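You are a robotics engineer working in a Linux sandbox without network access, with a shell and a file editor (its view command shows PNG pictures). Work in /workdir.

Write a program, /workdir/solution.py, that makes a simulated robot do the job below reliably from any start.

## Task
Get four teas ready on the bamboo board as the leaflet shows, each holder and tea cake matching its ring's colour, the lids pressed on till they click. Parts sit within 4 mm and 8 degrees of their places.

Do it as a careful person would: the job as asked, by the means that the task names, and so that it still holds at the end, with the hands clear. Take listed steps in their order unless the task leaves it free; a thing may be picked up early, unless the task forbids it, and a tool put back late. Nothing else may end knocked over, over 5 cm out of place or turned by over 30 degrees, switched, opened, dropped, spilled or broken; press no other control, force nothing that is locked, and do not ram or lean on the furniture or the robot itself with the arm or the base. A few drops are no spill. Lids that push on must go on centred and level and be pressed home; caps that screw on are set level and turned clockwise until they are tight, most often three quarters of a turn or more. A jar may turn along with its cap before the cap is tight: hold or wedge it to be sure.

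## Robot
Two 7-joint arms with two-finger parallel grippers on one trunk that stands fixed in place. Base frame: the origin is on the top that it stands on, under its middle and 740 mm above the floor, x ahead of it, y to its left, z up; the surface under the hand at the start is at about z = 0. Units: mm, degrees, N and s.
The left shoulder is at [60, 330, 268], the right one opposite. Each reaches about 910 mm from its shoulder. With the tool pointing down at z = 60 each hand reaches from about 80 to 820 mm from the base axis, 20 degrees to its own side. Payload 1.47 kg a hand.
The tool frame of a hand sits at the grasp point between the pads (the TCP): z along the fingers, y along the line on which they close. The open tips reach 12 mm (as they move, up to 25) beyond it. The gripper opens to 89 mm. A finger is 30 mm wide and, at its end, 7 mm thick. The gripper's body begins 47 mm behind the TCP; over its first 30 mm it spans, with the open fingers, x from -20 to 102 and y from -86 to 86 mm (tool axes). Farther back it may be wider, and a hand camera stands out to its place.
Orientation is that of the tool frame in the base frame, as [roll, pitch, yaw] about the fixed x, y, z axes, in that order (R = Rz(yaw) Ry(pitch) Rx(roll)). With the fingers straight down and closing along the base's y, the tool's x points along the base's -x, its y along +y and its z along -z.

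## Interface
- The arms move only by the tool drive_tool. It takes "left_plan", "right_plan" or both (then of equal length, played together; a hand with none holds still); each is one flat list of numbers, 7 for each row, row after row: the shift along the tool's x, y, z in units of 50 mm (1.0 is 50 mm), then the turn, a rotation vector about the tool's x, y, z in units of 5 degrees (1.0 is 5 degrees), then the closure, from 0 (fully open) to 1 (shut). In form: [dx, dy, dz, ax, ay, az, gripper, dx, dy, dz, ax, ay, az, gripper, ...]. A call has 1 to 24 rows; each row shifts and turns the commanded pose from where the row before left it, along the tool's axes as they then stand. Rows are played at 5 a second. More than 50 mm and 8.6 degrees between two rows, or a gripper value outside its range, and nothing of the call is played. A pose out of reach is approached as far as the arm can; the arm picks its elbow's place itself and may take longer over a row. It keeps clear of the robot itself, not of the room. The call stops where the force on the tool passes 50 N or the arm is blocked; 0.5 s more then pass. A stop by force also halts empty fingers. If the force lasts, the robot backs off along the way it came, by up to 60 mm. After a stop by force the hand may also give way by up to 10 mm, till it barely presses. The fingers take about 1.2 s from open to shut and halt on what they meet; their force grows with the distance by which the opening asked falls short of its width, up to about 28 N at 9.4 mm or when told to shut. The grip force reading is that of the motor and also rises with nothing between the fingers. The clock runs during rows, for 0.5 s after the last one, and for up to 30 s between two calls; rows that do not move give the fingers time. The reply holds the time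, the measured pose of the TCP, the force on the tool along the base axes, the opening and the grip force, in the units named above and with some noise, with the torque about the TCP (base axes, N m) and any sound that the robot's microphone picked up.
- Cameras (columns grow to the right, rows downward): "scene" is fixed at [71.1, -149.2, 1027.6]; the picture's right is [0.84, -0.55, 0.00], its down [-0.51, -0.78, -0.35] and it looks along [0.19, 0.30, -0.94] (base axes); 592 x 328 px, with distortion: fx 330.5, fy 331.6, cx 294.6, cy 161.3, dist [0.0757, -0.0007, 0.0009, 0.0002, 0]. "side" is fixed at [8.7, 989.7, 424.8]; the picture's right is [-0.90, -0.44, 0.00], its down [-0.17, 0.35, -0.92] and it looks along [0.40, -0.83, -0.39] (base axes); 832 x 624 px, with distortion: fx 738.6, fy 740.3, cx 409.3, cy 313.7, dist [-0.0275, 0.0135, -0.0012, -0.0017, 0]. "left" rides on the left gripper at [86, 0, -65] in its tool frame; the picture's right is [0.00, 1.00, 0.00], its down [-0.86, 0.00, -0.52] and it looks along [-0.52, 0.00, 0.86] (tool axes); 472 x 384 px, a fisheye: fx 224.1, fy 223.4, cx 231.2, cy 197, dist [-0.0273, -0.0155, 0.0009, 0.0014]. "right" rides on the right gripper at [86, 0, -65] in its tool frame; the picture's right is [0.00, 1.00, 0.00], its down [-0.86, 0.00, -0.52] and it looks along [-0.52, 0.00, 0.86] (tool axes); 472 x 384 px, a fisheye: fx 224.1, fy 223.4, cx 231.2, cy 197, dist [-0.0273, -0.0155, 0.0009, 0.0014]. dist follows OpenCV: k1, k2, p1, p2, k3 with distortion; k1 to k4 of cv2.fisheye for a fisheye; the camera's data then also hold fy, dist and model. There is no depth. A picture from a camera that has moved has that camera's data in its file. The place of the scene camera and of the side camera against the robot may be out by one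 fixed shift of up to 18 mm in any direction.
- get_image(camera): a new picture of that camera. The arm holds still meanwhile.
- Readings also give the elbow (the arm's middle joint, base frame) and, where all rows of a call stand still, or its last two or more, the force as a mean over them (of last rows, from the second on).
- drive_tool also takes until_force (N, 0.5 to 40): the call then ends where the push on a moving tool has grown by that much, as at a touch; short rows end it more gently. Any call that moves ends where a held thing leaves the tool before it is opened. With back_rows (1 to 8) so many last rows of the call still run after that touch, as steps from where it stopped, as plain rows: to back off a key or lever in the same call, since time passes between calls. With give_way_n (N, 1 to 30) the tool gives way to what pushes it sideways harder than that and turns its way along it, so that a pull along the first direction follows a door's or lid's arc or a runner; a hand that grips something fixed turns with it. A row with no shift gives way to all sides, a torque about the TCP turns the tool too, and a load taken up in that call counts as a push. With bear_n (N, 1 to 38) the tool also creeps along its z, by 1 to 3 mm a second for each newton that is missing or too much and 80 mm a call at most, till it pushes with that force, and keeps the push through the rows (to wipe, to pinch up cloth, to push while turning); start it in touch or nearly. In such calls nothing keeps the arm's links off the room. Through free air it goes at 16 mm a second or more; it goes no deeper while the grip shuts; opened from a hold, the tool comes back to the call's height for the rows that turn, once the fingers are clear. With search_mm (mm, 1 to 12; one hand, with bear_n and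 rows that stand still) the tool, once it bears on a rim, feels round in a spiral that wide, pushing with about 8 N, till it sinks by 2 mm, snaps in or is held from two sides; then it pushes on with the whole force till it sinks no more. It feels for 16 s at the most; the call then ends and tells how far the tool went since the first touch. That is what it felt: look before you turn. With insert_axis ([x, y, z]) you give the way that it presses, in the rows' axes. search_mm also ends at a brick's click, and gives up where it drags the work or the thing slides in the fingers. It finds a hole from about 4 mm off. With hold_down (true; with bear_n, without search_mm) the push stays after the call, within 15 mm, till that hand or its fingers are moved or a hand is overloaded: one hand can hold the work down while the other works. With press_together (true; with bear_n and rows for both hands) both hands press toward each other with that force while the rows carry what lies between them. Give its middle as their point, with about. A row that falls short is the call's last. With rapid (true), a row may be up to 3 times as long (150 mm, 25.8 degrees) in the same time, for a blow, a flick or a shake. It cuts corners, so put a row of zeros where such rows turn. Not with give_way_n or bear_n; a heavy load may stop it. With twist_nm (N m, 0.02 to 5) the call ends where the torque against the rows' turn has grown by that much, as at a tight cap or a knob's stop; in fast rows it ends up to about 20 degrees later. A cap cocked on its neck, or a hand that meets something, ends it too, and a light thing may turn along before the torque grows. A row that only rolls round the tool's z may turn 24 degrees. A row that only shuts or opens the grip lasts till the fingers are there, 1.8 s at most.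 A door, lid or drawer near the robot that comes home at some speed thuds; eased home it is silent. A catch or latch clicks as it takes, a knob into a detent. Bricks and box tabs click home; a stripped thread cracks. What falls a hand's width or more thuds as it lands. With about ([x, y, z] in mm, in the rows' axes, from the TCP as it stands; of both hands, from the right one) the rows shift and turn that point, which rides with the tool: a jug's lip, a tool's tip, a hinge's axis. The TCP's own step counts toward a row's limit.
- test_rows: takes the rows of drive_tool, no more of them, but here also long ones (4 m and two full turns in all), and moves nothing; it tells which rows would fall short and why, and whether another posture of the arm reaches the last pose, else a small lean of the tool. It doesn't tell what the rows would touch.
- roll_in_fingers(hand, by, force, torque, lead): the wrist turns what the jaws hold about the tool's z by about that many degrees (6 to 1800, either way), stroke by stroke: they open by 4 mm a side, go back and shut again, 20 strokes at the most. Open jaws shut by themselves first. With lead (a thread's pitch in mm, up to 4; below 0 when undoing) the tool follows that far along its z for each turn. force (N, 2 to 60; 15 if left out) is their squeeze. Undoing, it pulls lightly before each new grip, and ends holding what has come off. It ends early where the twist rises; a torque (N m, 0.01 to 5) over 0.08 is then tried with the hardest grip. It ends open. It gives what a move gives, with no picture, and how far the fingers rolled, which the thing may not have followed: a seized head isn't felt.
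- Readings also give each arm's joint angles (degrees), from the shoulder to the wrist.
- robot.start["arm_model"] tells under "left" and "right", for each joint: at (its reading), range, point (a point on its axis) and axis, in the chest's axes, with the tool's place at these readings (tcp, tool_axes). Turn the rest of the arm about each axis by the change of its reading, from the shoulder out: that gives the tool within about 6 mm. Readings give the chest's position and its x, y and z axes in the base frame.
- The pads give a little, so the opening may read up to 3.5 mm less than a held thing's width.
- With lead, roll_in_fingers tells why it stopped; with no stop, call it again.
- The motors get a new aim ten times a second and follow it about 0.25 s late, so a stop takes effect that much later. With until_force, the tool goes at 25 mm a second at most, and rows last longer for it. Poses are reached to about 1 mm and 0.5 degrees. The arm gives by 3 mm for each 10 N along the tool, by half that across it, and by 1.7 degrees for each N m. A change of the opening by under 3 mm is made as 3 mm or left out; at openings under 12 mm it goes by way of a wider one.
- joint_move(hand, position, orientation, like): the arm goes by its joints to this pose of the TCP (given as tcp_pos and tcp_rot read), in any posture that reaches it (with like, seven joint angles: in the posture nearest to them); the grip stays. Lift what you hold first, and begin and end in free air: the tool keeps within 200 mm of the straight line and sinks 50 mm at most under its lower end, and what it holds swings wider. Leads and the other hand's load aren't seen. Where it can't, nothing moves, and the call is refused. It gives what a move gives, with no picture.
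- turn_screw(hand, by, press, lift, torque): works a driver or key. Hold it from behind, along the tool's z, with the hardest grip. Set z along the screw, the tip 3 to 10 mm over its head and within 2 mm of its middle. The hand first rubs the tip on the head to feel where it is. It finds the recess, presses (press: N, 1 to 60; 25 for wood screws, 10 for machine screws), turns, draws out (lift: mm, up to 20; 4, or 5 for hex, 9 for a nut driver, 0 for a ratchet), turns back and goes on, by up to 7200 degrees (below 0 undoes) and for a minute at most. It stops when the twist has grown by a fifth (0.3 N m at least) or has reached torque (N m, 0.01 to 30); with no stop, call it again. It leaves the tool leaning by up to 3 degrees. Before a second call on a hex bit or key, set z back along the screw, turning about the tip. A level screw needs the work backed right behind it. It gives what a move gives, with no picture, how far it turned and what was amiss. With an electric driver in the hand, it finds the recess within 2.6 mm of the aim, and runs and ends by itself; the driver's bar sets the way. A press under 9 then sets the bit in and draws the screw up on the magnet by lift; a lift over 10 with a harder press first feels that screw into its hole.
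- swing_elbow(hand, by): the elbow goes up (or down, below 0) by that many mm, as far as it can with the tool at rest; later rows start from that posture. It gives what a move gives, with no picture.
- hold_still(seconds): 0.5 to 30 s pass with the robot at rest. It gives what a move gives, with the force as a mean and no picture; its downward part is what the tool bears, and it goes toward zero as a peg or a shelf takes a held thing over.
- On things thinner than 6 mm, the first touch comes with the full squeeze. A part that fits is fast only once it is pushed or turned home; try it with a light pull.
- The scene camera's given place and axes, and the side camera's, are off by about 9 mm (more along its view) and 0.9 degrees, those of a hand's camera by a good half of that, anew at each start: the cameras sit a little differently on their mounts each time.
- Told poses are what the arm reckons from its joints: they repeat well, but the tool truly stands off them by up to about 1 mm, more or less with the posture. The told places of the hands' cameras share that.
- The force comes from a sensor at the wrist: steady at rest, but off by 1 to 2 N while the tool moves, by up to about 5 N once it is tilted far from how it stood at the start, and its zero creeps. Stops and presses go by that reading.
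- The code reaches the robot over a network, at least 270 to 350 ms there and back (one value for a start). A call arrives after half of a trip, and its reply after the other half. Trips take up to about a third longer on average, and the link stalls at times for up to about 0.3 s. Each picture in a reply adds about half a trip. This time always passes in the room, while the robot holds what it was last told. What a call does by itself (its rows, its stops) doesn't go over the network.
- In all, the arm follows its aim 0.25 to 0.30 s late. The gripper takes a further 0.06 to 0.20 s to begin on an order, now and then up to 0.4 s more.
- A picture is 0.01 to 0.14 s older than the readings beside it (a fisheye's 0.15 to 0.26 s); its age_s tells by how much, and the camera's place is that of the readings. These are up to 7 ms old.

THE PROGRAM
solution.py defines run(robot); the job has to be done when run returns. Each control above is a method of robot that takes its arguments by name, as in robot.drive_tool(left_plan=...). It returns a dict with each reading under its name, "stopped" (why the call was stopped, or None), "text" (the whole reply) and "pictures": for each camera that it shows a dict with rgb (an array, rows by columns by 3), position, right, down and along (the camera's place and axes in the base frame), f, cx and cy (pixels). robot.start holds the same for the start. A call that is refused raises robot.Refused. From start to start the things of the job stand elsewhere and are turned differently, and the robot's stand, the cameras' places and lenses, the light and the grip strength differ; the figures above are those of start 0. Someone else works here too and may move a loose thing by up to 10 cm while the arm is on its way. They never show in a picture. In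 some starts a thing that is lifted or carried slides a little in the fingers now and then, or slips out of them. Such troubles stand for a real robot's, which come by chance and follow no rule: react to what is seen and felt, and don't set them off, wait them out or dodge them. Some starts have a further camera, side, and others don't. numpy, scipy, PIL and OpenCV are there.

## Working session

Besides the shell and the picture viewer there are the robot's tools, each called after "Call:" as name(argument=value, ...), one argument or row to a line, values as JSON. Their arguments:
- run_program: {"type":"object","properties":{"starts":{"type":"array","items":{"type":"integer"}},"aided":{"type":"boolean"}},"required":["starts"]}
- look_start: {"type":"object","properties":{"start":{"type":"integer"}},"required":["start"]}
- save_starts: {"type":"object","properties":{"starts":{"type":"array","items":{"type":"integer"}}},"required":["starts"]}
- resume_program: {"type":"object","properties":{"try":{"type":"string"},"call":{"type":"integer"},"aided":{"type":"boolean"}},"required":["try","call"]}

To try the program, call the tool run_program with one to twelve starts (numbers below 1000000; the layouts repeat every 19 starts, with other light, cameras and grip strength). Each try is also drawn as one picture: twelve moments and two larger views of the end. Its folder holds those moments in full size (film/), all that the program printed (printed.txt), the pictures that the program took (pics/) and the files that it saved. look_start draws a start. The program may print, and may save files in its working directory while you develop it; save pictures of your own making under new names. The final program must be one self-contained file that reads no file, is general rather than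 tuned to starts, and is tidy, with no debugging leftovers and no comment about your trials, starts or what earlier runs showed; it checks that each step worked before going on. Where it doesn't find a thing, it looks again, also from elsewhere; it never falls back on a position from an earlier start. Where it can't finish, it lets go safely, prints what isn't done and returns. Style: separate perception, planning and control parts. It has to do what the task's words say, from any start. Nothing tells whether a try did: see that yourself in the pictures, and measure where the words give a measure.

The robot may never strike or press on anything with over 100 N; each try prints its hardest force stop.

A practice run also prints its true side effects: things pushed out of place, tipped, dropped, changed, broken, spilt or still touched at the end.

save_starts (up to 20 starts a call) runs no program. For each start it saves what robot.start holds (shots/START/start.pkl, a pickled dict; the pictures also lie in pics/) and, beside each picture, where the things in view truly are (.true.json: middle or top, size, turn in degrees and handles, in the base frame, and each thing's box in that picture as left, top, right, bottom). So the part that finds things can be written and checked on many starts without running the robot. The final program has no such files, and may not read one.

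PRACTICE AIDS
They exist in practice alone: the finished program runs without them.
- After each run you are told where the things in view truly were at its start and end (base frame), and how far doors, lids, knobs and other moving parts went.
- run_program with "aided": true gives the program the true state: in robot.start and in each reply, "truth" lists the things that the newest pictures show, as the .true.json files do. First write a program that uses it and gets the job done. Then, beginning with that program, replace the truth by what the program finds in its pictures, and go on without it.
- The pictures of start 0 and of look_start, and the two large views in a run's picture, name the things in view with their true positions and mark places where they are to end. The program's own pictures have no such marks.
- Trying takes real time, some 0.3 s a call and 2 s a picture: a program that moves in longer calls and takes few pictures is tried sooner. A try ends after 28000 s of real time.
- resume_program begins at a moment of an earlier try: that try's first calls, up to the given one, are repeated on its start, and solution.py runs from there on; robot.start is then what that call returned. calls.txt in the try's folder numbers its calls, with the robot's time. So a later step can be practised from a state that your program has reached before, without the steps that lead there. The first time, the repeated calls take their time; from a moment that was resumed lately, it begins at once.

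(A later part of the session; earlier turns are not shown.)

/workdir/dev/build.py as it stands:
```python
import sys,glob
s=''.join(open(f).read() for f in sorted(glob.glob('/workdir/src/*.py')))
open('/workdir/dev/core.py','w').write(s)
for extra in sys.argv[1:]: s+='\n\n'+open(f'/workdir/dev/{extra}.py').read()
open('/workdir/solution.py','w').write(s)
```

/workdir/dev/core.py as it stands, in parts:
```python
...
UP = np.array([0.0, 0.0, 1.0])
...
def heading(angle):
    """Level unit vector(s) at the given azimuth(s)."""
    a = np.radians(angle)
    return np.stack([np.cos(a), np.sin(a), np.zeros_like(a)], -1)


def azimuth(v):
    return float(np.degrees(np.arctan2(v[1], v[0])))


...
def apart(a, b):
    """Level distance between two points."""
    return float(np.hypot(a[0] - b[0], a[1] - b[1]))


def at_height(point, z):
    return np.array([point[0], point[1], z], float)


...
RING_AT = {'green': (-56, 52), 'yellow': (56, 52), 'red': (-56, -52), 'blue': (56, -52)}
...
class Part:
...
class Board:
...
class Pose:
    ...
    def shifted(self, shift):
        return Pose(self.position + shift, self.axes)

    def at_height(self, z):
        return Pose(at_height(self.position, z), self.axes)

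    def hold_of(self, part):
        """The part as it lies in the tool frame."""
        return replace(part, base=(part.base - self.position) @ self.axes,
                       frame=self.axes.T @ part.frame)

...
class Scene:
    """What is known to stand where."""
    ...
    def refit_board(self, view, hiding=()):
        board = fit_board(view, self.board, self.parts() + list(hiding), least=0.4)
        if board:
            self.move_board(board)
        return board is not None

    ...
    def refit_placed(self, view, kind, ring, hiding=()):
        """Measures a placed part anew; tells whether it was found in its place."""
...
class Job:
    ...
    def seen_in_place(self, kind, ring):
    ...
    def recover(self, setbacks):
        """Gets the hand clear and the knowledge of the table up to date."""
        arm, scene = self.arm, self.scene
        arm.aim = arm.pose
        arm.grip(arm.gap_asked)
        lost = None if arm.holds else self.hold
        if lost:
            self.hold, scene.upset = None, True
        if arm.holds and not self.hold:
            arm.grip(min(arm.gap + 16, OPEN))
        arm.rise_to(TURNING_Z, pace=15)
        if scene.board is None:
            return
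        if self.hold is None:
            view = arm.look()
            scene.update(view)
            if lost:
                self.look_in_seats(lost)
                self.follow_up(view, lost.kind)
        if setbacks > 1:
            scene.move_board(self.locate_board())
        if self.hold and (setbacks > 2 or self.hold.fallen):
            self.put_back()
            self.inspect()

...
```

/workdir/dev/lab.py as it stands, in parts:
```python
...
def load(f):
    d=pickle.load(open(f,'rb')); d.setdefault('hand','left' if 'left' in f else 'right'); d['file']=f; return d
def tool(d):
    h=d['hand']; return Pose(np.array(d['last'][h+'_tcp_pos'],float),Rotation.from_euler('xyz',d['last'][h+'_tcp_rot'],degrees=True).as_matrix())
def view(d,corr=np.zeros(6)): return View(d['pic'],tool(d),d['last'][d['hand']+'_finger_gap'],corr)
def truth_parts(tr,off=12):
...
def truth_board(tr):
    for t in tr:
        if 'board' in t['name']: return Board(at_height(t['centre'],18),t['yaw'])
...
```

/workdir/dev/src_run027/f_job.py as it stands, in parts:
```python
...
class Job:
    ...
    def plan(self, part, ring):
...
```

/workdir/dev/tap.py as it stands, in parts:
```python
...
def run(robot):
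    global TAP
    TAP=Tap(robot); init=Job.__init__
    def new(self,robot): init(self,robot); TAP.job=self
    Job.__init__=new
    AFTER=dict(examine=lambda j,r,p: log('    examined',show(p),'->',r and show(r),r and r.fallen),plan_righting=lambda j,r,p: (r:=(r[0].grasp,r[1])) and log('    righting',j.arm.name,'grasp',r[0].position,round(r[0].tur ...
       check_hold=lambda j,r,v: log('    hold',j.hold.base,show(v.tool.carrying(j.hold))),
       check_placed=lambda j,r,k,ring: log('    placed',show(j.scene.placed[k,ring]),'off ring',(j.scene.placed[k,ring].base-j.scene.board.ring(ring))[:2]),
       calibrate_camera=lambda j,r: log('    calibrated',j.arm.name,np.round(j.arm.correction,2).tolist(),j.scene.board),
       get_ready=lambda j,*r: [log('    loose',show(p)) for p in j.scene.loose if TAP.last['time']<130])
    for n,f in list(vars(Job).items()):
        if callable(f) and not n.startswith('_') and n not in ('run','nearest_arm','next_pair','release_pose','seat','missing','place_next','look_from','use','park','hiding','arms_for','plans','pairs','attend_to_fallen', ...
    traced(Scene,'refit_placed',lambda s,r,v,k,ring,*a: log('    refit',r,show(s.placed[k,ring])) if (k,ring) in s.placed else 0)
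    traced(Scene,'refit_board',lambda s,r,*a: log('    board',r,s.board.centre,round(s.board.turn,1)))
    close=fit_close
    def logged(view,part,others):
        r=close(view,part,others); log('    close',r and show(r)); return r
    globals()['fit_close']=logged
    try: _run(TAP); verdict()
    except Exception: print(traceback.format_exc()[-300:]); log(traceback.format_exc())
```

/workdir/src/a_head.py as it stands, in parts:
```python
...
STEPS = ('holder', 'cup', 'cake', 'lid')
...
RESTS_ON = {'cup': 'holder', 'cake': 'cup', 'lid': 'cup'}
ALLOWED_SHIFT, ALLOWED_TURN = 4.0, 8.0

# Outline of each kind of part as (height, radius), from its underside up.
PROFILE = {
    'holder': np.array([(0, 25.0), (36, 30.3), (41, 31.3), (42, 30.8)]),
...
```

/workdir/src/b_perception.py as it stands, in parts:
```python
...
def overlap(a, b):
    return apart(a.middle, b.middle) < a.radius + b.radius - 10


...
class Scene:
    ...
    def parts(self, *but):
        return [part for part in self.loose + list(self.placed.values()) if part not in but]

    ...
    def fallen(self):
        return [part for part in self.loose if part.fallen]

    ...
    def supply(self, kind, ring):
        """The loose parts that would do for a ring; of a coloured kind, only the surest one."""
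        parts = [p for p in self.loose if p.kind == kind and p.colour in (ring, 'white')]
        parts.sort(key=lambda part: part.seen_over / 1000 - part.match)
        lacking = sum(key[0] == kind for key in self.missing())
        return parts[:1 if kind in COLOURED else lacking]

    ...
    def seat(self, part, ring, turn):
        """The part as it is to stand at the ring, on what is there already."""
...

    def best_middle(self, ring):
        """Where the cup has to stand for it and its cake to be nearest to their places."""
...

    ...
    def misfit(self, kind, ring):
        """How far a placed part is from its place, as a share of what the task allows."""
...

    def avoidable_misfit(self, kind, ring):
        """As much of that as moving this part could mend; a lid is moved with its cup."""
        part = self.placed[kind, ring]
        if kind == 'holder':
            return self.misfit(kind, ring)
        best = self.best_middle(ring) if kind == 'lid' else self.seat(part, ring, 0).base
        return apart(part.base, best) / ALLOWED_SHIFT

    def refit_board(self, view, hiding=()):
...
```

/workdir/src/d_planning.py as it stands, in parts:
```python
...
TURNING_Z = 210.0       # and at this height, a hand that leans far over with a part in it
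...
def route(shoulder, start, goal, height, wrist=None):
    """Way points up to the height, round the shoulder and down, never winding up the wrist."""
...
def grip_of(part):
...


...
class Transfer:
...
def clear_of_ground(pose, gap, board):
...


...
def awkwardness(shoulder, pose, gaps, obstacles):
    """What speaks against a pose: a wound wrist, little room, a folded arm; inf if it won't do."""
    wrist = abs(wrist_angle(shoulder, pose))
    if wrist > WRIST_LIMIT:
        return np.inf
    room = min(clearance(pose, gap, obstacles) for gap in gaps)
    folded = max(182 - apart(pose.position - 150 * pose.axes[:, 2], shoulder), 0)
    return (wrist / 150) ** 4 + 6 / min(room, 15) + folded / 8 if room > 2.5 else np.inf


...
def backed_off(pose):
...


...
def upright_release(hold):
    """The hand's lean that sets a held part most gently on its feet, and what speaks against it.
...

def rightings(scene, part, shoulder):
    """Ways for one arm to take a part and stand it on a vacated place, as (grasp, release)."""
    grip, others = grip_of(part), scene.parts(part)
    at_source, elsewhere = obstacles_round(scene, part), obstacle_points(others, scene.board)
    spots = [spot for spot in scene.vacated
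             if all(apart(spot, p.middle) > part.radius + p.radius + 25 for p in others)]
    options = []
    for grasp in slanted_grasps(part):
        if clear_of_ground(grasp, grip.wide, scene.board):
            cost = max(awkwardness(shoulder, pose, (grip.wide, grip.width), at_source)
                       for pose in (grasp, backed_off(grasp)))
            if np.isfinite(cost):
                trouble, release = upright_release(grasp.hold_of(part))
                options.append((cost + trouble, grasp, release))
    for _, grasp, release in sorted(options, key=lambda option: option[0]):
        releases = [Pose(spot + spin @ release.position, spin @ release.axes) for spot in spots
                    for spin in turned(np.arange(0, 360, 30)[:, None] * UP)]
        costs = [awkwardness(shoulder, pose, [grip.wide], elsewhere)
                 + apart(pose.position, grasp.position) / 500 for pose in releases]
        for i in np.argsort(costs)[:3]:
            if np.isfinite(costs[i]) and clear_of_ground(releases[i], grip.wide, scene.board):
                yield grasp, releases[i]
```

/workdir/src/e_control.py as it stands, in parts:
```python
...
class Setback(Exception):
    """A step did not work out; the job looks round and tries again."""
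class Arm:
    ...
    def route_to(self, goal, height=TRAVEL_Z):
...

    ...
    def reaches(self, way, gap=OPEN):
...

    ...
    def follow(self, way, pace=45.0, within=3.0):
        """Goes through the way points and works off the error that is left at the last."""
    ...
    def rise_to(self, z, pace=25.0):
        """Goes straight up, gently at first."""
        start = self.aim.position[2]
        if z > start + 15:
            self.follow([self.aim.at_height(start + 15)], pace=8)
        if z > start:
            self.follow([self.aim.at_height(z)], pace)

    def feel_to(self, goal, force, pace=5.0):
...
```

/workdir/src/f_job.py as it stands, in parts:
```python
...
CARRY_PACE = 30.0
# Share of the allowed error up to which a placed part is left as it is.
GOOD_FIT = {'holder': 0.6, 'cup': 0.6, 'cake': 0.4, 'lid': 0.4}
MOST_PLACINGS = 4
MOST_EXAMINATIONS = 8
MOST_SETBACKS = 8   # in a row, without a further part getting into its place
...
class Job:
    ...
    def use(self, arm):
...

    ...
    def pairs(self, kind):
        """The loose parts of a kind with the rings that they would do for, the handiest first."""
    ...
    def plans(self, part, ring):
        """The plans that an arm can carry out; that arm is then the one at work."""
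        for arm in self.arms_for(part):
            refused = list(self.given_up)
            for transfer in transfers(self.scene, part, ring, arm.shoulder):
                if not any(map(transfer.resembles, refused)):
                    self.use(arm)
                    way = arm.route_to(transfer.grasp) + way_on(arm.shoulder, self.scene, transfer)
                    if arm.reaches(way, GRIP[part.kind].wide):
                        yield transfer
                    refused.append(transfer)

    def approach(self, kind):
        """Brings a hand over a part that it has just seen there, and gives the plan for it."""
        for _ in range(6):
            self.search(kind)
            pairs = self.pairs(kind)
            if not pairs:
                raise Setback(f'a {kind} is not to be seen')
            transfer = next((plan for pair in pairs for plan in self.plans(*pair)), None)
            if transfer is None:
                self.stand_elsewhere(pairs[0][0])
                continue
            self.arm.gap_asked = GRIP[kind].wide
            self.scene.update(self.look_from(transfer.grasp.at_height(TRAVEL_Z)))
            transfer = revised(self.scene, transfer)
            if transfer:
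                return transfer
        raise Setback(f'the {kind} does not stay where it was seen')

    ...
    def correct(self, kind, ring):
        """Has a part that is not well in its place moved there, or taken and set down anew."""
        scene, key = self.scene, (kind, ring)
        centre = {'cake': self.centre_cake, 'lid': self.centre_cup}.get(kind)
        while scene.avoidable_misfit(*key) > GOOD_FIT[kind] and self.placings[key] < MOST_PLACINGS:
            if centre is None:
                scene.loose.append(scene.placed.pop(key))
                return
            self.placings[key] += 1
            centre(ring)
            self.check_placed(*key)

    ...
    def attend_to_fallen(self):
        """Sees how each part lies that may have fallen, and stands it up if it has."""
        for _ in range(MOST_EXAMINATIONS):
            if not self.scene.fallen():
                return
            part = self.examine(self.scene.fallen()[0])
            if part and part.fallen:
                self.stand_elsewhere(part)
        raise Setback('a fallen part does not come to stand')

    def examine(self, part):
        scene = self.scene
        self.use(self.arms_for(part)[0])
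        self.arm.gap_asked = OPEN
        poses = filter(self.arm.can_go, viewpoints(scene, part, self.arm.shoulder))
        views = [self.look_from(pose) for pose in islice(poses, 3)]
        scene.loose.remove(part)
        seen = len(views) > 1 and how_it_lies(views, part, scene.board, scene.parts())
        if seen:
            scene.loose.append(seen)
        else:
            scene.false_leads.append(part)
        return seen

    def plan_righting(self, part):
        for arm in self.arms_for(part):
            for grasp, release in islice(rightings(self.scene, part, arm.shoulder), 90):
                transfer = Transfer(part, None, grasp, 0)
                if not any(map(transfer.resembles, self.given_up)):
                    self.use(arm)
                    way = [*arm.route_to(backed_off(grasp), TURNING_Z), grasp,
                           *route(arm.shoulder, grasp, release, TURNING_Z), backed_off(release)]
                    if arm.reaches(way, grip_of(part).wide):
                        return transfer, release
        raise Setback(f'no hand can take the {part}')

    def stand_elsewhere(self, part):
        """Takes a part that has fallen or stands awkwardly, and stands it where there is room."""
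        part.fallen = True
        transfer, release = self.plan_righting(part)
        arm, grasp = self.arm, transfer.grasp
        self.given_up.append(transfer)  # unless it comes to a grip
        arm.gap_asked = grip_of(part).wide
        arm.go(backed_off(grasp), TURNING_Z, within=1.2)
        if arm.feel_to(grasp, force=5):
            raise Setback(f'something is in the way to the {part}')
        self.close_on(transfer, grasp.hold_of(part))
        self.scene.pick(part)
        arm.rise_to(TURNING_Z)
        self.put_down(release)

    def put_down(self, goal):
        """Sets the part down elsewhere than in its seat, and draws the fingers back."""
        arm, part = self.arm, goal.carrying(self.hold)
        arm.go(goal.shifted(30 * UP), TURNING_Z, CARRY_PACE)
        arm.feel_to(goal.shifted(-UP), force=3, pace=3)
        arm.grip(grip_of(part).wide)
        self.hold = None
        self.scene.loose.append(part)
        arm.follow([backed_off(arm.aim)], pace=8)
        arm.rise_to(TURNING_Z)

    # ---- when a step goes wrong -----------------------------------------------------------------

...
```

```bash
cd /workdir; cp -r src dev/src_run029; python3 - <<'EOF'
import re
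def sub(f,a,b):
    s=open(f).read(); assert s.count(a)==1,(f,a,s.count(a)); open(f,'w').write(s.replace(a,b))
sub('src/e_control.py','''        """Goes straight up, gently at first."""
        start = self.aim.position[2]
        if z > start + 15:
            self.follow([self.aim.at_height(start + 15)], pace=8)
        if z > start:
            self.follow([self.aim.at_height(z)], pace)
''','''        """Goes up, gently at first; aslant only where the arm would be in its own way."""
        if z > self.aim.position[2] + 15:
            self.follow([self.aim.shifted(14 * UP)], pace=8)
        if z > self.aim.position[2]:
            outward = heading(azimuth(self.aim.position - self.shoulder))
            bends = [self.aim.shifted(step * outward + abs(step) * UP) for step in (0, 30, -30, 60)]
            ways = [[bend, bend.at_height(z)] for bend in bends]
            self.follow(next(filter(self.reaches, ways), ways[0]), pace)
''')
sub('src/d_planning.py','folded = max(182 -','folded = max(188 -')
sub('src/d_planning.py','''def rightings(scene, part, shoulder):
    """Ways for one arm to take a part and stand it on a vacated place, as (grasp, release)."""
    grip, others = grip_of(part), scene.parts(part)
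''','''def rightings(scene, part, shoulder, given_up):
    """Ways for one arm to take a part and stand it on a vacated place, as (grasp, release)."""
    grip, others = grip_of(part), scene.parts(part)
    failed = [plan.grasp.axes[:, 1] for plan in given_up if overlap(plan.part, part)]
''')
sub('src/d_planning.py','''                trouble, release = upright_release(grasp.hold_of(part))
                options.append((cost + trouble, grasp, release))
''','''                trouble, release = upright_release(grasp.hold_of(part))
                trouble += 2 * sum(abs(closing @ grasp.axes[:, 1]) > 0.85 for closing in failed)
                options.append((cost + trouble, grasp, release))
''')
sub('src/b_perception.py','''        parts = [p for p in self.loose if p.kind == kind and p.colour in (ring, 'white')]
''','''        parts = [p for p in self.loose
                 if p.kind == kind and p.colour in (ring, 'white') and not p.fallen]
''')
sub('src/f_job.py','''                raise Setback(f'a {kind} is not to be seen')
            transfer = next((plan for pair in pairs for plan in self.plans(*pair)), None)
            if transfer is None:
                self.stand_elsewhere(pairs[0][0])
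                continue
''','''                raise Setback(f'no {kind} is found that could be taken')
            transfer = next((plan for pair in pairs for plan in self.plans(*pair)), None)
            if transfer is None:
                if not self.stand_elsewhere(pairs[0][0]):
                    raise Setback(f'no hand can take the {pairs[0][0]}')
                continue
''')
sub('src/f_job.py','''        """Sees how each part lies that may have fallen, and stands it up if it has."""
        for _ in range(MOST_EXAMINATIONS):
            if not self.scene.fallen():
                return
            part = self.examine(self.scene.fallen()[0])
            if part and part.fallen:
                self.stand_elsewhere(part)
        raise Setback('a fallen part does not come to stand')
''','''        """Stands up the parts that have fallen; one that is hemmed in has to wait for room."""
        for part in self.scene.fallen():
            for _ in range(MOST_RIGHTINGS):
                part = part and self.examine(part)
                if not part or not part.fallen:
                    break
                part = self.stand_elsewhere(part)
''')
sub('src/f_job.py','MOST_EXAMINATIONS = 8','MOST_RIGHTINGS = 5')
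sub('src/f_job.py','''    def examine(self, part):
        scene''','''    def examine(self, part):
        """Sees from all round how a part lies; None if it is not there."""
        scene''')
sub('src/f_job.py','''            for grasp, release in islice(rightings(self.scene, part, arm.shoulder), 90):
                transfer = Transfer(part, None, grasp, 0)
                if not any(map(transfer.resembles, self.given_up)):
                    self.use(arm)
                    way = [*arm.route_to(backed_off(grasp), TURNING_Z), grasp,
                           *route(arm.shoulder, grasp, release, TURNING_Z), backed_off(release)]
                    if arm.reaches(way, grip_of(part).wide):
                        return transfer, release
        raise Setback(f'no hand can take the {part}')

    def stand_elsewhere(self, part):
        """Takes a part that has fallen or stands awkwardly, and stands it where there is room."""
        part.fallen = True
        transfer, release = self.plan_righting(part)
        arm, grasp''','''            refused = list(self.given_up)
            for grasp, releases in rightings(self.scene, part, arm.shoulder, self.given_up):
                transfer = Transfer(part, None, grasp, 0)
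                if releases and not any(map(transfer.resembles, refused)):
                    self.use(arm)
                    way = [*arm.route_to(backed_off(grasp), TURNING_Z), grasp]
                    for release in releases if arm.reaches(way) else ():
                        onward = route(arm.shoulder, grasp, release, TURNING_Z)
                        if arm.reaches([*way, *onward, backed_off(release)]):
                            return transfer, release
                    refused.append(transfer)
        return None, None

    def stand_elsewhere(self, part):
        """Takes a part that has fallen or stands awkwardly, and stands it where there is room.

        Gives the part as it is put down; None if no hand can take it.
        """
        part.fallen = True
        transfer, release = self.plan_righting(part)
        if transfer is None:
            return None
        arm, grasp''')
sub('src/f_job.py','''        arm.rise_to(TURNING_Z)
        self.put_down(release)
''','''        arm.rise_to(TURNING_Z)
        return self.put_down(release)
''')
sub('src/f_job.py','''        arm.follow([backed_off(arm.aim)], pace=8)
        arm.rise_to(TURNING_Z)
''','''        arm.follow([backed_off(arm.aim)], pace=8)
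        arm.rise_to(TURNING_Z)
        return part
''')
sub('src/d_planning.py','''        for i in np.argsort(costs)[:3]:
            if np.isfinite(costs[i]) and clear_of_ground(releases[i], grip.wide, scene.board):
                yield grasp, releases[i]
''','''        yield grasp, [releases[i] for i in np.argsort(costs)[:3] if np.isfinite(costs[i])
                      and clear_of_ground(releases[i], grip.wide, scene.board)]
''')
sub('src/d_planning.py','as (grasp, release)."""','as (grasp, releases)."""')
EOF
grep -n "reaches(" src/*.py; awk 'length>100' src/*.py
```

```text
src/e_control.py:79:    def reaches(self, way, gap=OPEN):
src/e_control.py:85:                and self.reaches(self.route_to(goal), self.gap_asked))
src/f_job.py:115:                    if arm.reaches(way, GRIP[part.kind].wide):
src/f_job.py:349:                    for release in releases if arm.reaches(way) else ():
src/f_job.py:351:                        if arm.reaches([*way, *onward, backed_off(release)]):
```

```bash
cd /workdir; sed -i 's/plan_righting=lambda j,r,p: (r:=(r\[0\].grasp,r\[1\])) and/plan_righting=lambda j,r,p: log("    righting: none") if r[0] is None else (r:=(r[0].grasp,r[1])) and/' dev/tap.py; grep -h VERDICT runs/02[0-9]_*/printed.txt | grep -v "cup --" | cut -c1-170 | tail -42
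```

```text
VERDICT holder 1.3/-1 2.1/-1 1.3/-1 2.2/0 | cup 1.0 1.0 1.4 1.0 | cake 1.0 1.0 2.2 2.0 | lid 1.0 1.0 1.4 --
VERDICT holder 2.4/5 1.4/-1 0.9/-1 1.1/0 | cup 1.1 2.2 1.0 1.1 | cake 0.1 3.1 2.0 2.3 | lid 1.1 2.2 1.0 --
VERDICT holder 2.2/0 1.0/0 2.2/0 1.3/-1 | cup 1.0 1.0 1.4 1.0 | cake 1.4 1.0 2.0 1.0 | lid 1.0 1.0 1.4 --
VERDICT holder 1.4/-2 2.0/-1 1.8/-1 1.1/0 | cup 0.9 1.0 2.0 1.9 | cake 0.2 0.2 2.0 2.8 | lid 0.9 1.0 2.0 --
VERDICT holder 2.1/-1 1.4/0 2.0/0 1.6/1 | cup 0.0 1.0 1.4 2.0 | cake 1.0 1.4 2.0 1.0 | lid 0.0 1.0 1.4 --
VERDICT holder 0.2/-1 1.3/-1 1.6/1 1.0/0 | cup 0.0 1.0 1.0 1.4 | cake 1.0 2.2 1.4 2.2 | lid 0.0 1.0 1.0 --
VERDICT holder 1.1/1 0.3/1 1.3/0 0.2/1 | cup 1.3 1.2 1.2 0.9 | cake 1.3 1.0 2.4 1.5 | lid 1.3 1.2 1.2 --
VERDICT holder 1.1/0 2.0/-2 2.3/0 1.5/-1 | cup 1.0 1.0 3.1 0.1 | cake 1.0 1.3 2.1 2.9 | lid 1.0 1.0 3.1 --
VERDICT holder 0.9/-2 1.8/-1 1.8/-1 1.3/3 | cup 0.3 2.5 1.2 1.4 | cake 1.3 2.5 2.1 3.3 | lid 0.3 2.5 1.2 --
VERDICT holder 0.4/2 0.8/-1 1.7/2 1.0/-1 | cup 1.0 0.0 0.0 1.0 | cake 1.0 1.0 1.0 1.0 | lid 1.0 0.0 0.0 --
VERDICT holder 2.0/-1 1.4/0 0.4/2 1.4/0 | cup 2.0 1.4 1.4 2.0 | cake 2.0 1.0 3.0 2.0 | lid 2.0 1.4 1.4 --
VERDICT holder 2.2/4 1.8/-1 1.6/1 0.7/1 | cup 0.9 1.4 2.0 1.4 | cake 2.0 1.1 2.1 2.3 | lid 0.9 1.4 2.0 --
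VERDICT holder 1.3/-1 1.5/0 1.5/-1 0.6/1 | cup 1.7 1.5 1.2 2.5 | cake -- 1.8 1.2 1.7 | lid -- -- -- --
VERDICT holder 1.3/2 2.0/-1 0.9/-1 1.6/2 | cup 1.5 0.1 2.2 0.1 | cake 2.3 1.9 3.2 1.5 | lid 1.5 0.1 2.2 --
VERDICT holder 1.0/0 1.3/-1 1.0/-1 1.0/0 | cup 0.0 1.0 2.0 0.0 | cake 0.0 1.4 1.4 0.0 | lid 0.0 1.0 2.0 --
VERDICT holder 2.0/1 1.3/0 0.8/1 1.8/1 | cup 2.6 2.2 0.8 1.1 | cake -- 1.5 1.7 2.4 | lid -- -- -- --
VERDICT holder 0.6/3 1.0/-1 1.0/0 0.0/0 | cup 2.2 2.8 1.0 1.0 | cake 2.2 2.2 1.0 2.0 | lid -- -- -- --
VERDICT holder 2.2/-4 1.9/-2 1.0/-1 1.4/0 | cup 1.0 1.4 1.4 2.0 | cake 1.4 0.0 1.0 2.0 | lid 1.0 1.4 1.4 --
```

```bash
cd /workdir; cat > dev/t36.py <<'EOF'
# bias of the cake's measure in its cup, along and across the line of sight
from lab import *
import re
E=[];C=[];B=[]
for run in sorted(glob.glob('runs/02[3-9]_*')):
    for f in sorted(glob.glob(f'{run}/v*seen_in_place.pkl')):
        d=load(f)
        if not d['truth']: continue
        S=pickle.loads(d['scene']); T=tool(d)
        sc=Scene(); sc.board=Board(**S['board']); sc.loose=[Part(**p) for p in S['loose']]; sc.placed={k:Part(**p) for k,p in S['placed'].items()}
        ring=min(RING_AT,key=lambda r:apart(sc.board.ring(r),T.position+75*heading(T.turn)))
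        if ('cake',ring) not in sc.placed or ('lid',ring) in sc.placed or 'look_in_seats' in d['stack']: continue
        v=view(d,d['corr']); sc.refit_board(v); sc.refit_placed(v,'cup',ring)
        if not sc.refit_placed(v,'cake',ring): continue
        tp=truth_parts(d['truth']); tb=truth_board(d['truth'])
        cake,cup=sc.placed['cake',ring],sc.placed['cup',ring]
        tk=[p for p in tp if p.kind=='cake' and p.colour==ring]; tc=[p for p in tp if p.kind=='cup' and apart(p.base,cup.base)<10]
        if not tk or not tc or tb is None or apart(tk[0].base,cake.base)>10: continue
        R=heading(np.array([T.turn,T.turn+90]))
        E.append([*(R@(cake.base-tk[0].base)),*(R@(cup.base-tc[0].base)),*(R@(sc.board.ring(ring)-tb.ring(ring))),list(RING_AT).index(ring),tk[0].true_tilt,cake.match,*(R@(cake.base-v.eye))])
E=np.array(E); np.save('/tmp/t36.npy',E); print(len(E))
print('cake',E[:,:2].mean(0),E[:,:2].std(0)); print('cup',E[:,2:4].mean(0),E[:,2:4].std(0)); print('ring',E[:,4:6].mean(0),E[:,4:6].std(0))
D=E[:,:2]-E[:,2:4]; print('cake-cup',D.mean(0),D.std(0)); D2=E[:,:2]-E[:,4:6]; print('cake-ring',D2.mean(0),D2.std(0)); D3=E[:,2:4]-E[:,4:6]; print('cup-ring',D3.mean(0),D3.std(0))
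for i,r in enumerate(RING_AT): m=E[:,6]==i; print(r,m.sum(),D[m].mean(0),D[m].std(0),E[m,8].mean())
print('tilt',np.bincount(E[:,7].astype(int)),'sight',E[:,9:11].mean(0),E[:,9:11].std(0))
EOF
python3 dev/build.py; time python3 dev/t36.py
```

```text
90
cake [0.02 0.32] [0.75 0.83]
cup [-0.14 -0.24] [0.61 0.64]
ring [-0.3  -0.01] [0.58 0.65]
cake-cup [0.15 0.56] [0.6  0.65]
cake-ring [0.32 0.34] [0.57 0.72]
cup-ring [ 0.16 -0.23] [0.51 0.5 ]
green 19 [0.37 0.75] [0.5  0.35] 0.97953216374269
yellow 23 [-0.06  0.38] [0.78 0.84] 0.8001207729468599
red 30 [0.17 0.68] [0.53 0.66] 0.8791666666666668
blue 18 [0.16 0.39] [0.41 0.44] 0.9853395061728395
tilt [90] sight [-11.12   0.61] [4.16 3.1 ]
real	0m45.958s
user	0m45.012s
sys	0m0.348s
```

```bash
cd /workdir; for f in $(grep -l -E "VERDICT.*cake[^|]* 3\.[0-9]" runs/02[3-9]_*/printed.txt); do r=$(dirname $f); echo == $r; grep VERDICT $f | cut -d'|' -f2,3; grep -E "placed [a-z]+ (cake|lid)|^ *centre_c|seen_in_place (cake|lid)|MOVED .* tea cake" $r/log.txt | sed -E 's/turn -?[0-9]+ tilt 0.0 //; s/ +/ /g' | awk '/seen_in_place/{ring=$3; next} {print ring, $0}' | cut -c1-120 | head -24; done 2>&1 | head -90
```

```text
== runs/025_start29
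 cup 1.1 2.2 1.0 1.1 | cake 0.1 3.1 2.0 2.3 
red  placed red cake [229.1 100.2 18. ] match 0.90 err [ 0.1 -0.8 -0.2] tilt 0 off ring [ 0.8 -2.4]
red  centre_cake red t=583.9
red  MOVED red tea cake [225. 103. 27.] tilt 0 by 5
red  placed red cake [227.6 103.5 18. ] match 0.88 err [ 0.6 0.5 -0.2] tilt 0 off ring [-0.6 0.9]
yellow  placed yellow cake [333.2 -5.7 18. ] match 0.75 err [-0.8 0.3 -0.2] tilt 0 off ring [-1.3 1.8]
blue  placed blue cake [229.9 -9. 18. ] match 1.00 err [ 0.9 1. -0.2] tilt 0 off ring [-1.9 0.2]
green  placed green cake [332. 104.8 18. ] match 1.00 err [-0. -0.2 -0.2] tilt 0 off ring [-1.8 0.2]
green  MOVED yellow tea cake [335. -9. 29.] tilt 3 by 3
yellow  placed white lid [337.4 -8.2 82. ] match 1.00 err [1.4 0.8 0.3] tilt 0 off ring [ 1.1 -1.2]
blue  placed white lid [229.9 -9.9 82. ] match 1.00 off ring [-1.7 -0.3]
blue  centre_cup blue t=883.9
blue  placed white lid [231.9 -11.4 82. ] match 1.00 off ring [ 0.1 -1.8]
blue  centre_cup blue t=908.1
blue  placed white lid [231.7 -10. 82. ] match 1.00 off ring [ 0.2 -0.8]
green  placed white lid [330.6 107.4 82. ] match 0.90 err [-0.4 0.4 0.2] tilt 0 off ring [-1.9 2.1]
green  centre_cup green t=998.6
green  placed white lid [333. 106.4 82. ] match 0.94 err [-0. 0.4 0.2] tilt 0 off ring [0.7 1.6]
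red  placed white lid [227. 103.8 82. ] match 0.83 err [ 0. -0.2 0.2] tilt 0 off ring [-1.2 1.1]
red  centre_cup red t=1084.9
red  MOVED red tea cake [227. 103. 30.] tilt 0 by 3
red  placed white lid [228. 102.7 82. ] match 0.83 err [-0. -0.3 0.2] tilt 0 off ring [-0.3 0.3]
green  placed white lid [333.3 105.6 82. ] match 0.79 err [ 0.3 -0.4 0.2] tilt 0 off ring [0.8 1.6]
yellow  placed white lid [336.7 -8.5 82. ] match 0.78 err [0.7 0.5 0.2] tilt 0 off ring [ 1.4 -1.3]
red  placed white lid [228.7 103.5 82. ] match 1.00 err [0.7 0.5 0.2] tilt 0 off ring [-0.3 0.4]
== runs/025_start39
 cup 0.3 2.5 1.2 1.4 | cake 1.3 2.5 2.1 3.3 
red  placed red cake [225.6 101.1 18. ] match 0.88 err [ 0.6 0.1 -0.2] tilt 0 off ring [1.5 1.7]
red  centre_cake red t=583.7
red  MOVED red tea cake [220. 98. 27.] tilt 0 by 6
red  MOVED red tea cake [224. 98. 27.] tilt 0 by 3
red  placed red cake [224. 99. 18.] match 0.93 err [ 0. 0. -0.2] tilt 0 off ring [-0.1 -0.4]
yellow  placed yellow cake [320.4 -20.3 18. ] match 0.79 err [ 1.4 0.7 -0.2] tilt 0 off ring [0.5 0.1]
blue  placed blue cake [213.3 -13.9 18. ] match 1.00 err [-0.7 0.1 -0.2] tilt 0 off ring [-2.4 -1.2]
blue  MOVED green tea cake [ 248. -311. 14.] tilt 0 by 73
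green  placed green cake [328.4 89.5 18. ] match 1.00 err [ 0.4 0.5 -0.2] tilt 0 off ring [-0.4 -1.1]
yellow  placed white lid [318.3 -22.5 82. ] match 1.00 err [ 0.3 -0.5 0.2] tilt 0 off ring [-1.6 -1.3]
blue  placed white lid [214. -15.1 82. ] match 1.00 off ring [-1.5 -2.2]
blue  centre_cup blue t=901.4
blue  MOVED blue tea cake [213. -15. 31.] tilt 0 by 3
blue  placed white lid [215.5 -14. 82. ] match 1.00 off ring [-0.3 -1.2]
green  placed white lid [328.1 91.3 82. ] match 0.93 err [0.1 0.3 0.2] tilt 0 off ring [-0.1 -0.3]
red  placed white lid [223.4 99.3 82. ] match 0.85 err [0.4 0.3 0.2] tilt 0 off ring [-1. -0.3]
green  placed white lid [328. 91.1 82. ] match 0.81 err [0. 0.1 0.2] tilt 0 off ring [-0.1 -0.3]
yellow  placed white lid [318.2 -22.9 82. ] match 0.85 err [ 0.2 -0.9 0.2] tilt 0 off ring [-1.5 -1.4]
red  placed white lid [223.5 99.3 82. ] match 1.00 err [0.5 0.3 0.3] tilt 0 off ring [-1. 0.]
blue  placed white lid [215.3 -14.4 82. ] match 0.86 off ring [-0.2 -2. ]
== runs/025_start44
 cup 2.0 1.4 1.4 2.0 | cake 2.0 1.0 3.0 2.0 
red  placed red cake [223.7 105.8 18. ] match 0.94 err [-0.3 0.8 -0.2] tilt 0 off ring [-0.9 0.5]
yellow  placed yellow cake [329.2 -4.4 18. ] match 0.96 err [ 0.2 0.6 -0.2] tilt 0 off ring [-0.5 1. ]
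blue  placed blue cake [225.1 -5.3 18. ] match 0.99 err [ 0.1 1.7 -0.2] tilt 0 off ring [-1.9 1.2]
green  placed green cake [328.1 106.4 18. ] match 1.00 err [ 0.1 1.4 -0.2] tilt 0 off ring [-1.7 -0.2]
yellow  placed white lid [329.5 -4.3 82. ] match 0.99 err [ 0.5 -0.3 0.2] tilt 0 off ring [-1.7 1.6]
yellow  centre_cup yellow t=785.2
yellow  MOVED yellow tea cake [330. -8. 31.] tilt 0 by 4
yellow  placed white lid [332. -5.9 82. ] match 1.00 err [1. 0.1 0.2] tilt 0 off ring [ 0.4 -0.3]
blue  placed white lid [226. -5.5 82. ] match 1.00 off ring [-0.8 1.1]
blue  centre_cup blue t=868.6
blue  MOVED blue tea cake [226. -9. 31.] tilt 0 by 4
blue  placed white lid [226.7 -7.8 82. ] match 0.94 off ring [ 0.1 -1.4]
green  placed white lid [325.9 106.3 82. ] match 0.96 err [-0.1 0.3 0.2] tilt 0 off ring [-2.8 -0.3]
green  centre_cup green t=957.2
green  MOVED green tea cake [328. 107. 31.] tilt 0 by 4
green  placed white lid [329.2 107.3 82. ] match 0.94 err [-0.8 0.3 0.2] tilt 0 off ring [0.6 0.8]
red  placed white lid [224. 104.1 82. ] match 0.85 err [-1. 0.1 0.2] tilt 0 off ring [-0.5 -1.2]
green  placed white lid [329.3 106.6 82. ] match 0.81 err [-0.7 -0.4 0.2] tilt 0 off ring [0.7 0.5]
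yellow  placed white lid [331.7 -6.4 82. ] match 0.79 err [ 0.7 -0.4 0.2] tilt 0 off ring [ 0.6 -0.4]
red  placed white lid [224.6 104.3 82. ] match 1.00 err [-0.4 0.3 0.2] tilt 0 off ring [-0.2 -1.2]
blue  placed white lid [226.6 -8.2 82. ] match 0.78 off ring [ 0.1 -2. ]
== runs/029_start10
 cup 1.5 0.1 2.2 0.1 | cake 2.3 1.9 3.2 1.5 
red  placed red cake [227.1 98.5 18. ] match 0.85 err [ 0.1 0.5 -0.2] tilt 0 off ring [-1. -5.3]
red  centre_cake red t=1030.3
red  MOVED red tea cake [225. 106. 27.] tilt 0 by 8
red  placed red cake [226.4 104.9 18. ] match 0.89 err [-0.6 0.9 -0.2] tilt 0 off ring [-1.4 1.2]
yellow  placed yellow cake [330.3 -5.8 18. ] match 0.82 err [-1.7 0.2 -0.2] tilt 0 off ring [-4.2 0.4]
yellow  centre_cake yellow t=1102.3
yellow  MOVED yellow tea cake [338. -6. 27.] tilt 0 by 6
yellow  placed yellow cake [334.4 -4. 18. ] match 0.86 err [-0.6 2. -0.2] tilt 0 off ring [-0.3 2.3]
yellow  centre_cake yellow t=1126.1
yellow  MOVED yellow tea cake [335. -5. 27.] tilt 0 by 3
yellow  MOVED yellow tea cake [334. -11. 27.] tilt 0 by 5
yellow  placed yellow cake [334.4 -5.1 18. ] match 0.67 err [ 0.4 1.9 -0.2] tilt 0 off ring [-0. 1.2]
blue  placed blue cake [228.3 -7.3 18. ] match 1.00 err [-0.7 1.7 -0.2] tilt 0 off ring [-2.1 0.6]
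green  placed green cake [331.6 106.1 18. ] match 0.99 err [-0.4 1.1 -0.2] tilt 0 off ring [-1.2 0.2]
yellow  placed white lid [335.6 -6.3 82. ] match 1.00 err [0.6 0.7 0.2] tilt 0 off ring [0.1 0.1]
blue  placed white lid [228.6 -6.8 82. ] match 1.00 off ring [-1.7 1.3]
blue  centre_cup blue t=1431.4
```

```bash
cd /workdir; python3 - <<'EOF'
def sub(f,a,b):
    s=open(f).read(); assert s.count(a)==1,(f,a,s.count(a)); open(f,'w').write(s.replace(a,b))
sub('src/b_perception.py','''    def avoidable_misfit(self, kind, ring):
        """As much of that as moving this part could mend; a lid is moved with its cup."""
        part = self.placed[kind, ring]
        if kind == 'holder':
            return self.misfit(kind, ring)
        best = self.best_middle(ring) if kind == 'lid' else self.seat(part, ring, 0).base
        return apart(part.base, best) / ALLOWED_SHIFT
''','''    def worth_mending(self, kind, ring):
        """Whether a placed part is off by enough to be moved; a lid is moved with cup and cake."""
        part = self.placed[kind, ring]
        if kind == 'holder':
            return self.misfit(kind, ring) > GOOD_FIT[kind]
        if kind == 'lid':
            worst = max(self.misfit(moved, ring) for moved in STEPS[1:])
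            return worst > GOOD_FIT[kind] and apart(part.base, self.best_middle(ring)) > 1
        return apart(part.base, self.seat(part, ring, 0).base) / ALLOWED_SHIFT > GOOD_FIT[kind]
''')
sub('src/f_job.py','''# Share of the allowed error up to which a placed part is left as it is.
GOOD_FIT = {'holder': 0.6, 'cup': 0.6, 'cake': 0.4, 'lid': 0.4}
''','')
sub('src/a_head.py','''ALLOWED_SHIFT, ALLOWED_TURN = 4.0, 8.0
''','''ALLOWED_SHIFT, ALLOWED_TURN = 4.0, 8.0
# Share of the allowed error up to which a placed part is left as it is.
GOOD_FIT = {'holder': 0.6, 'cup': 0.6, 'cake': 0.4, 'lid': 0.55}
''')
sub('src/f_job.py','while scene.avoidable_misfit(*key) > GOOD_FIT[kind] and self','while scene.worth_mending(*key) and self')
EOF
awk 'length>100' src/*.py; python3 dev/build.py e11 tap; python3 -c "import ast;ast.parse(open('solution.py').read())"
```

```text
(no output)
```

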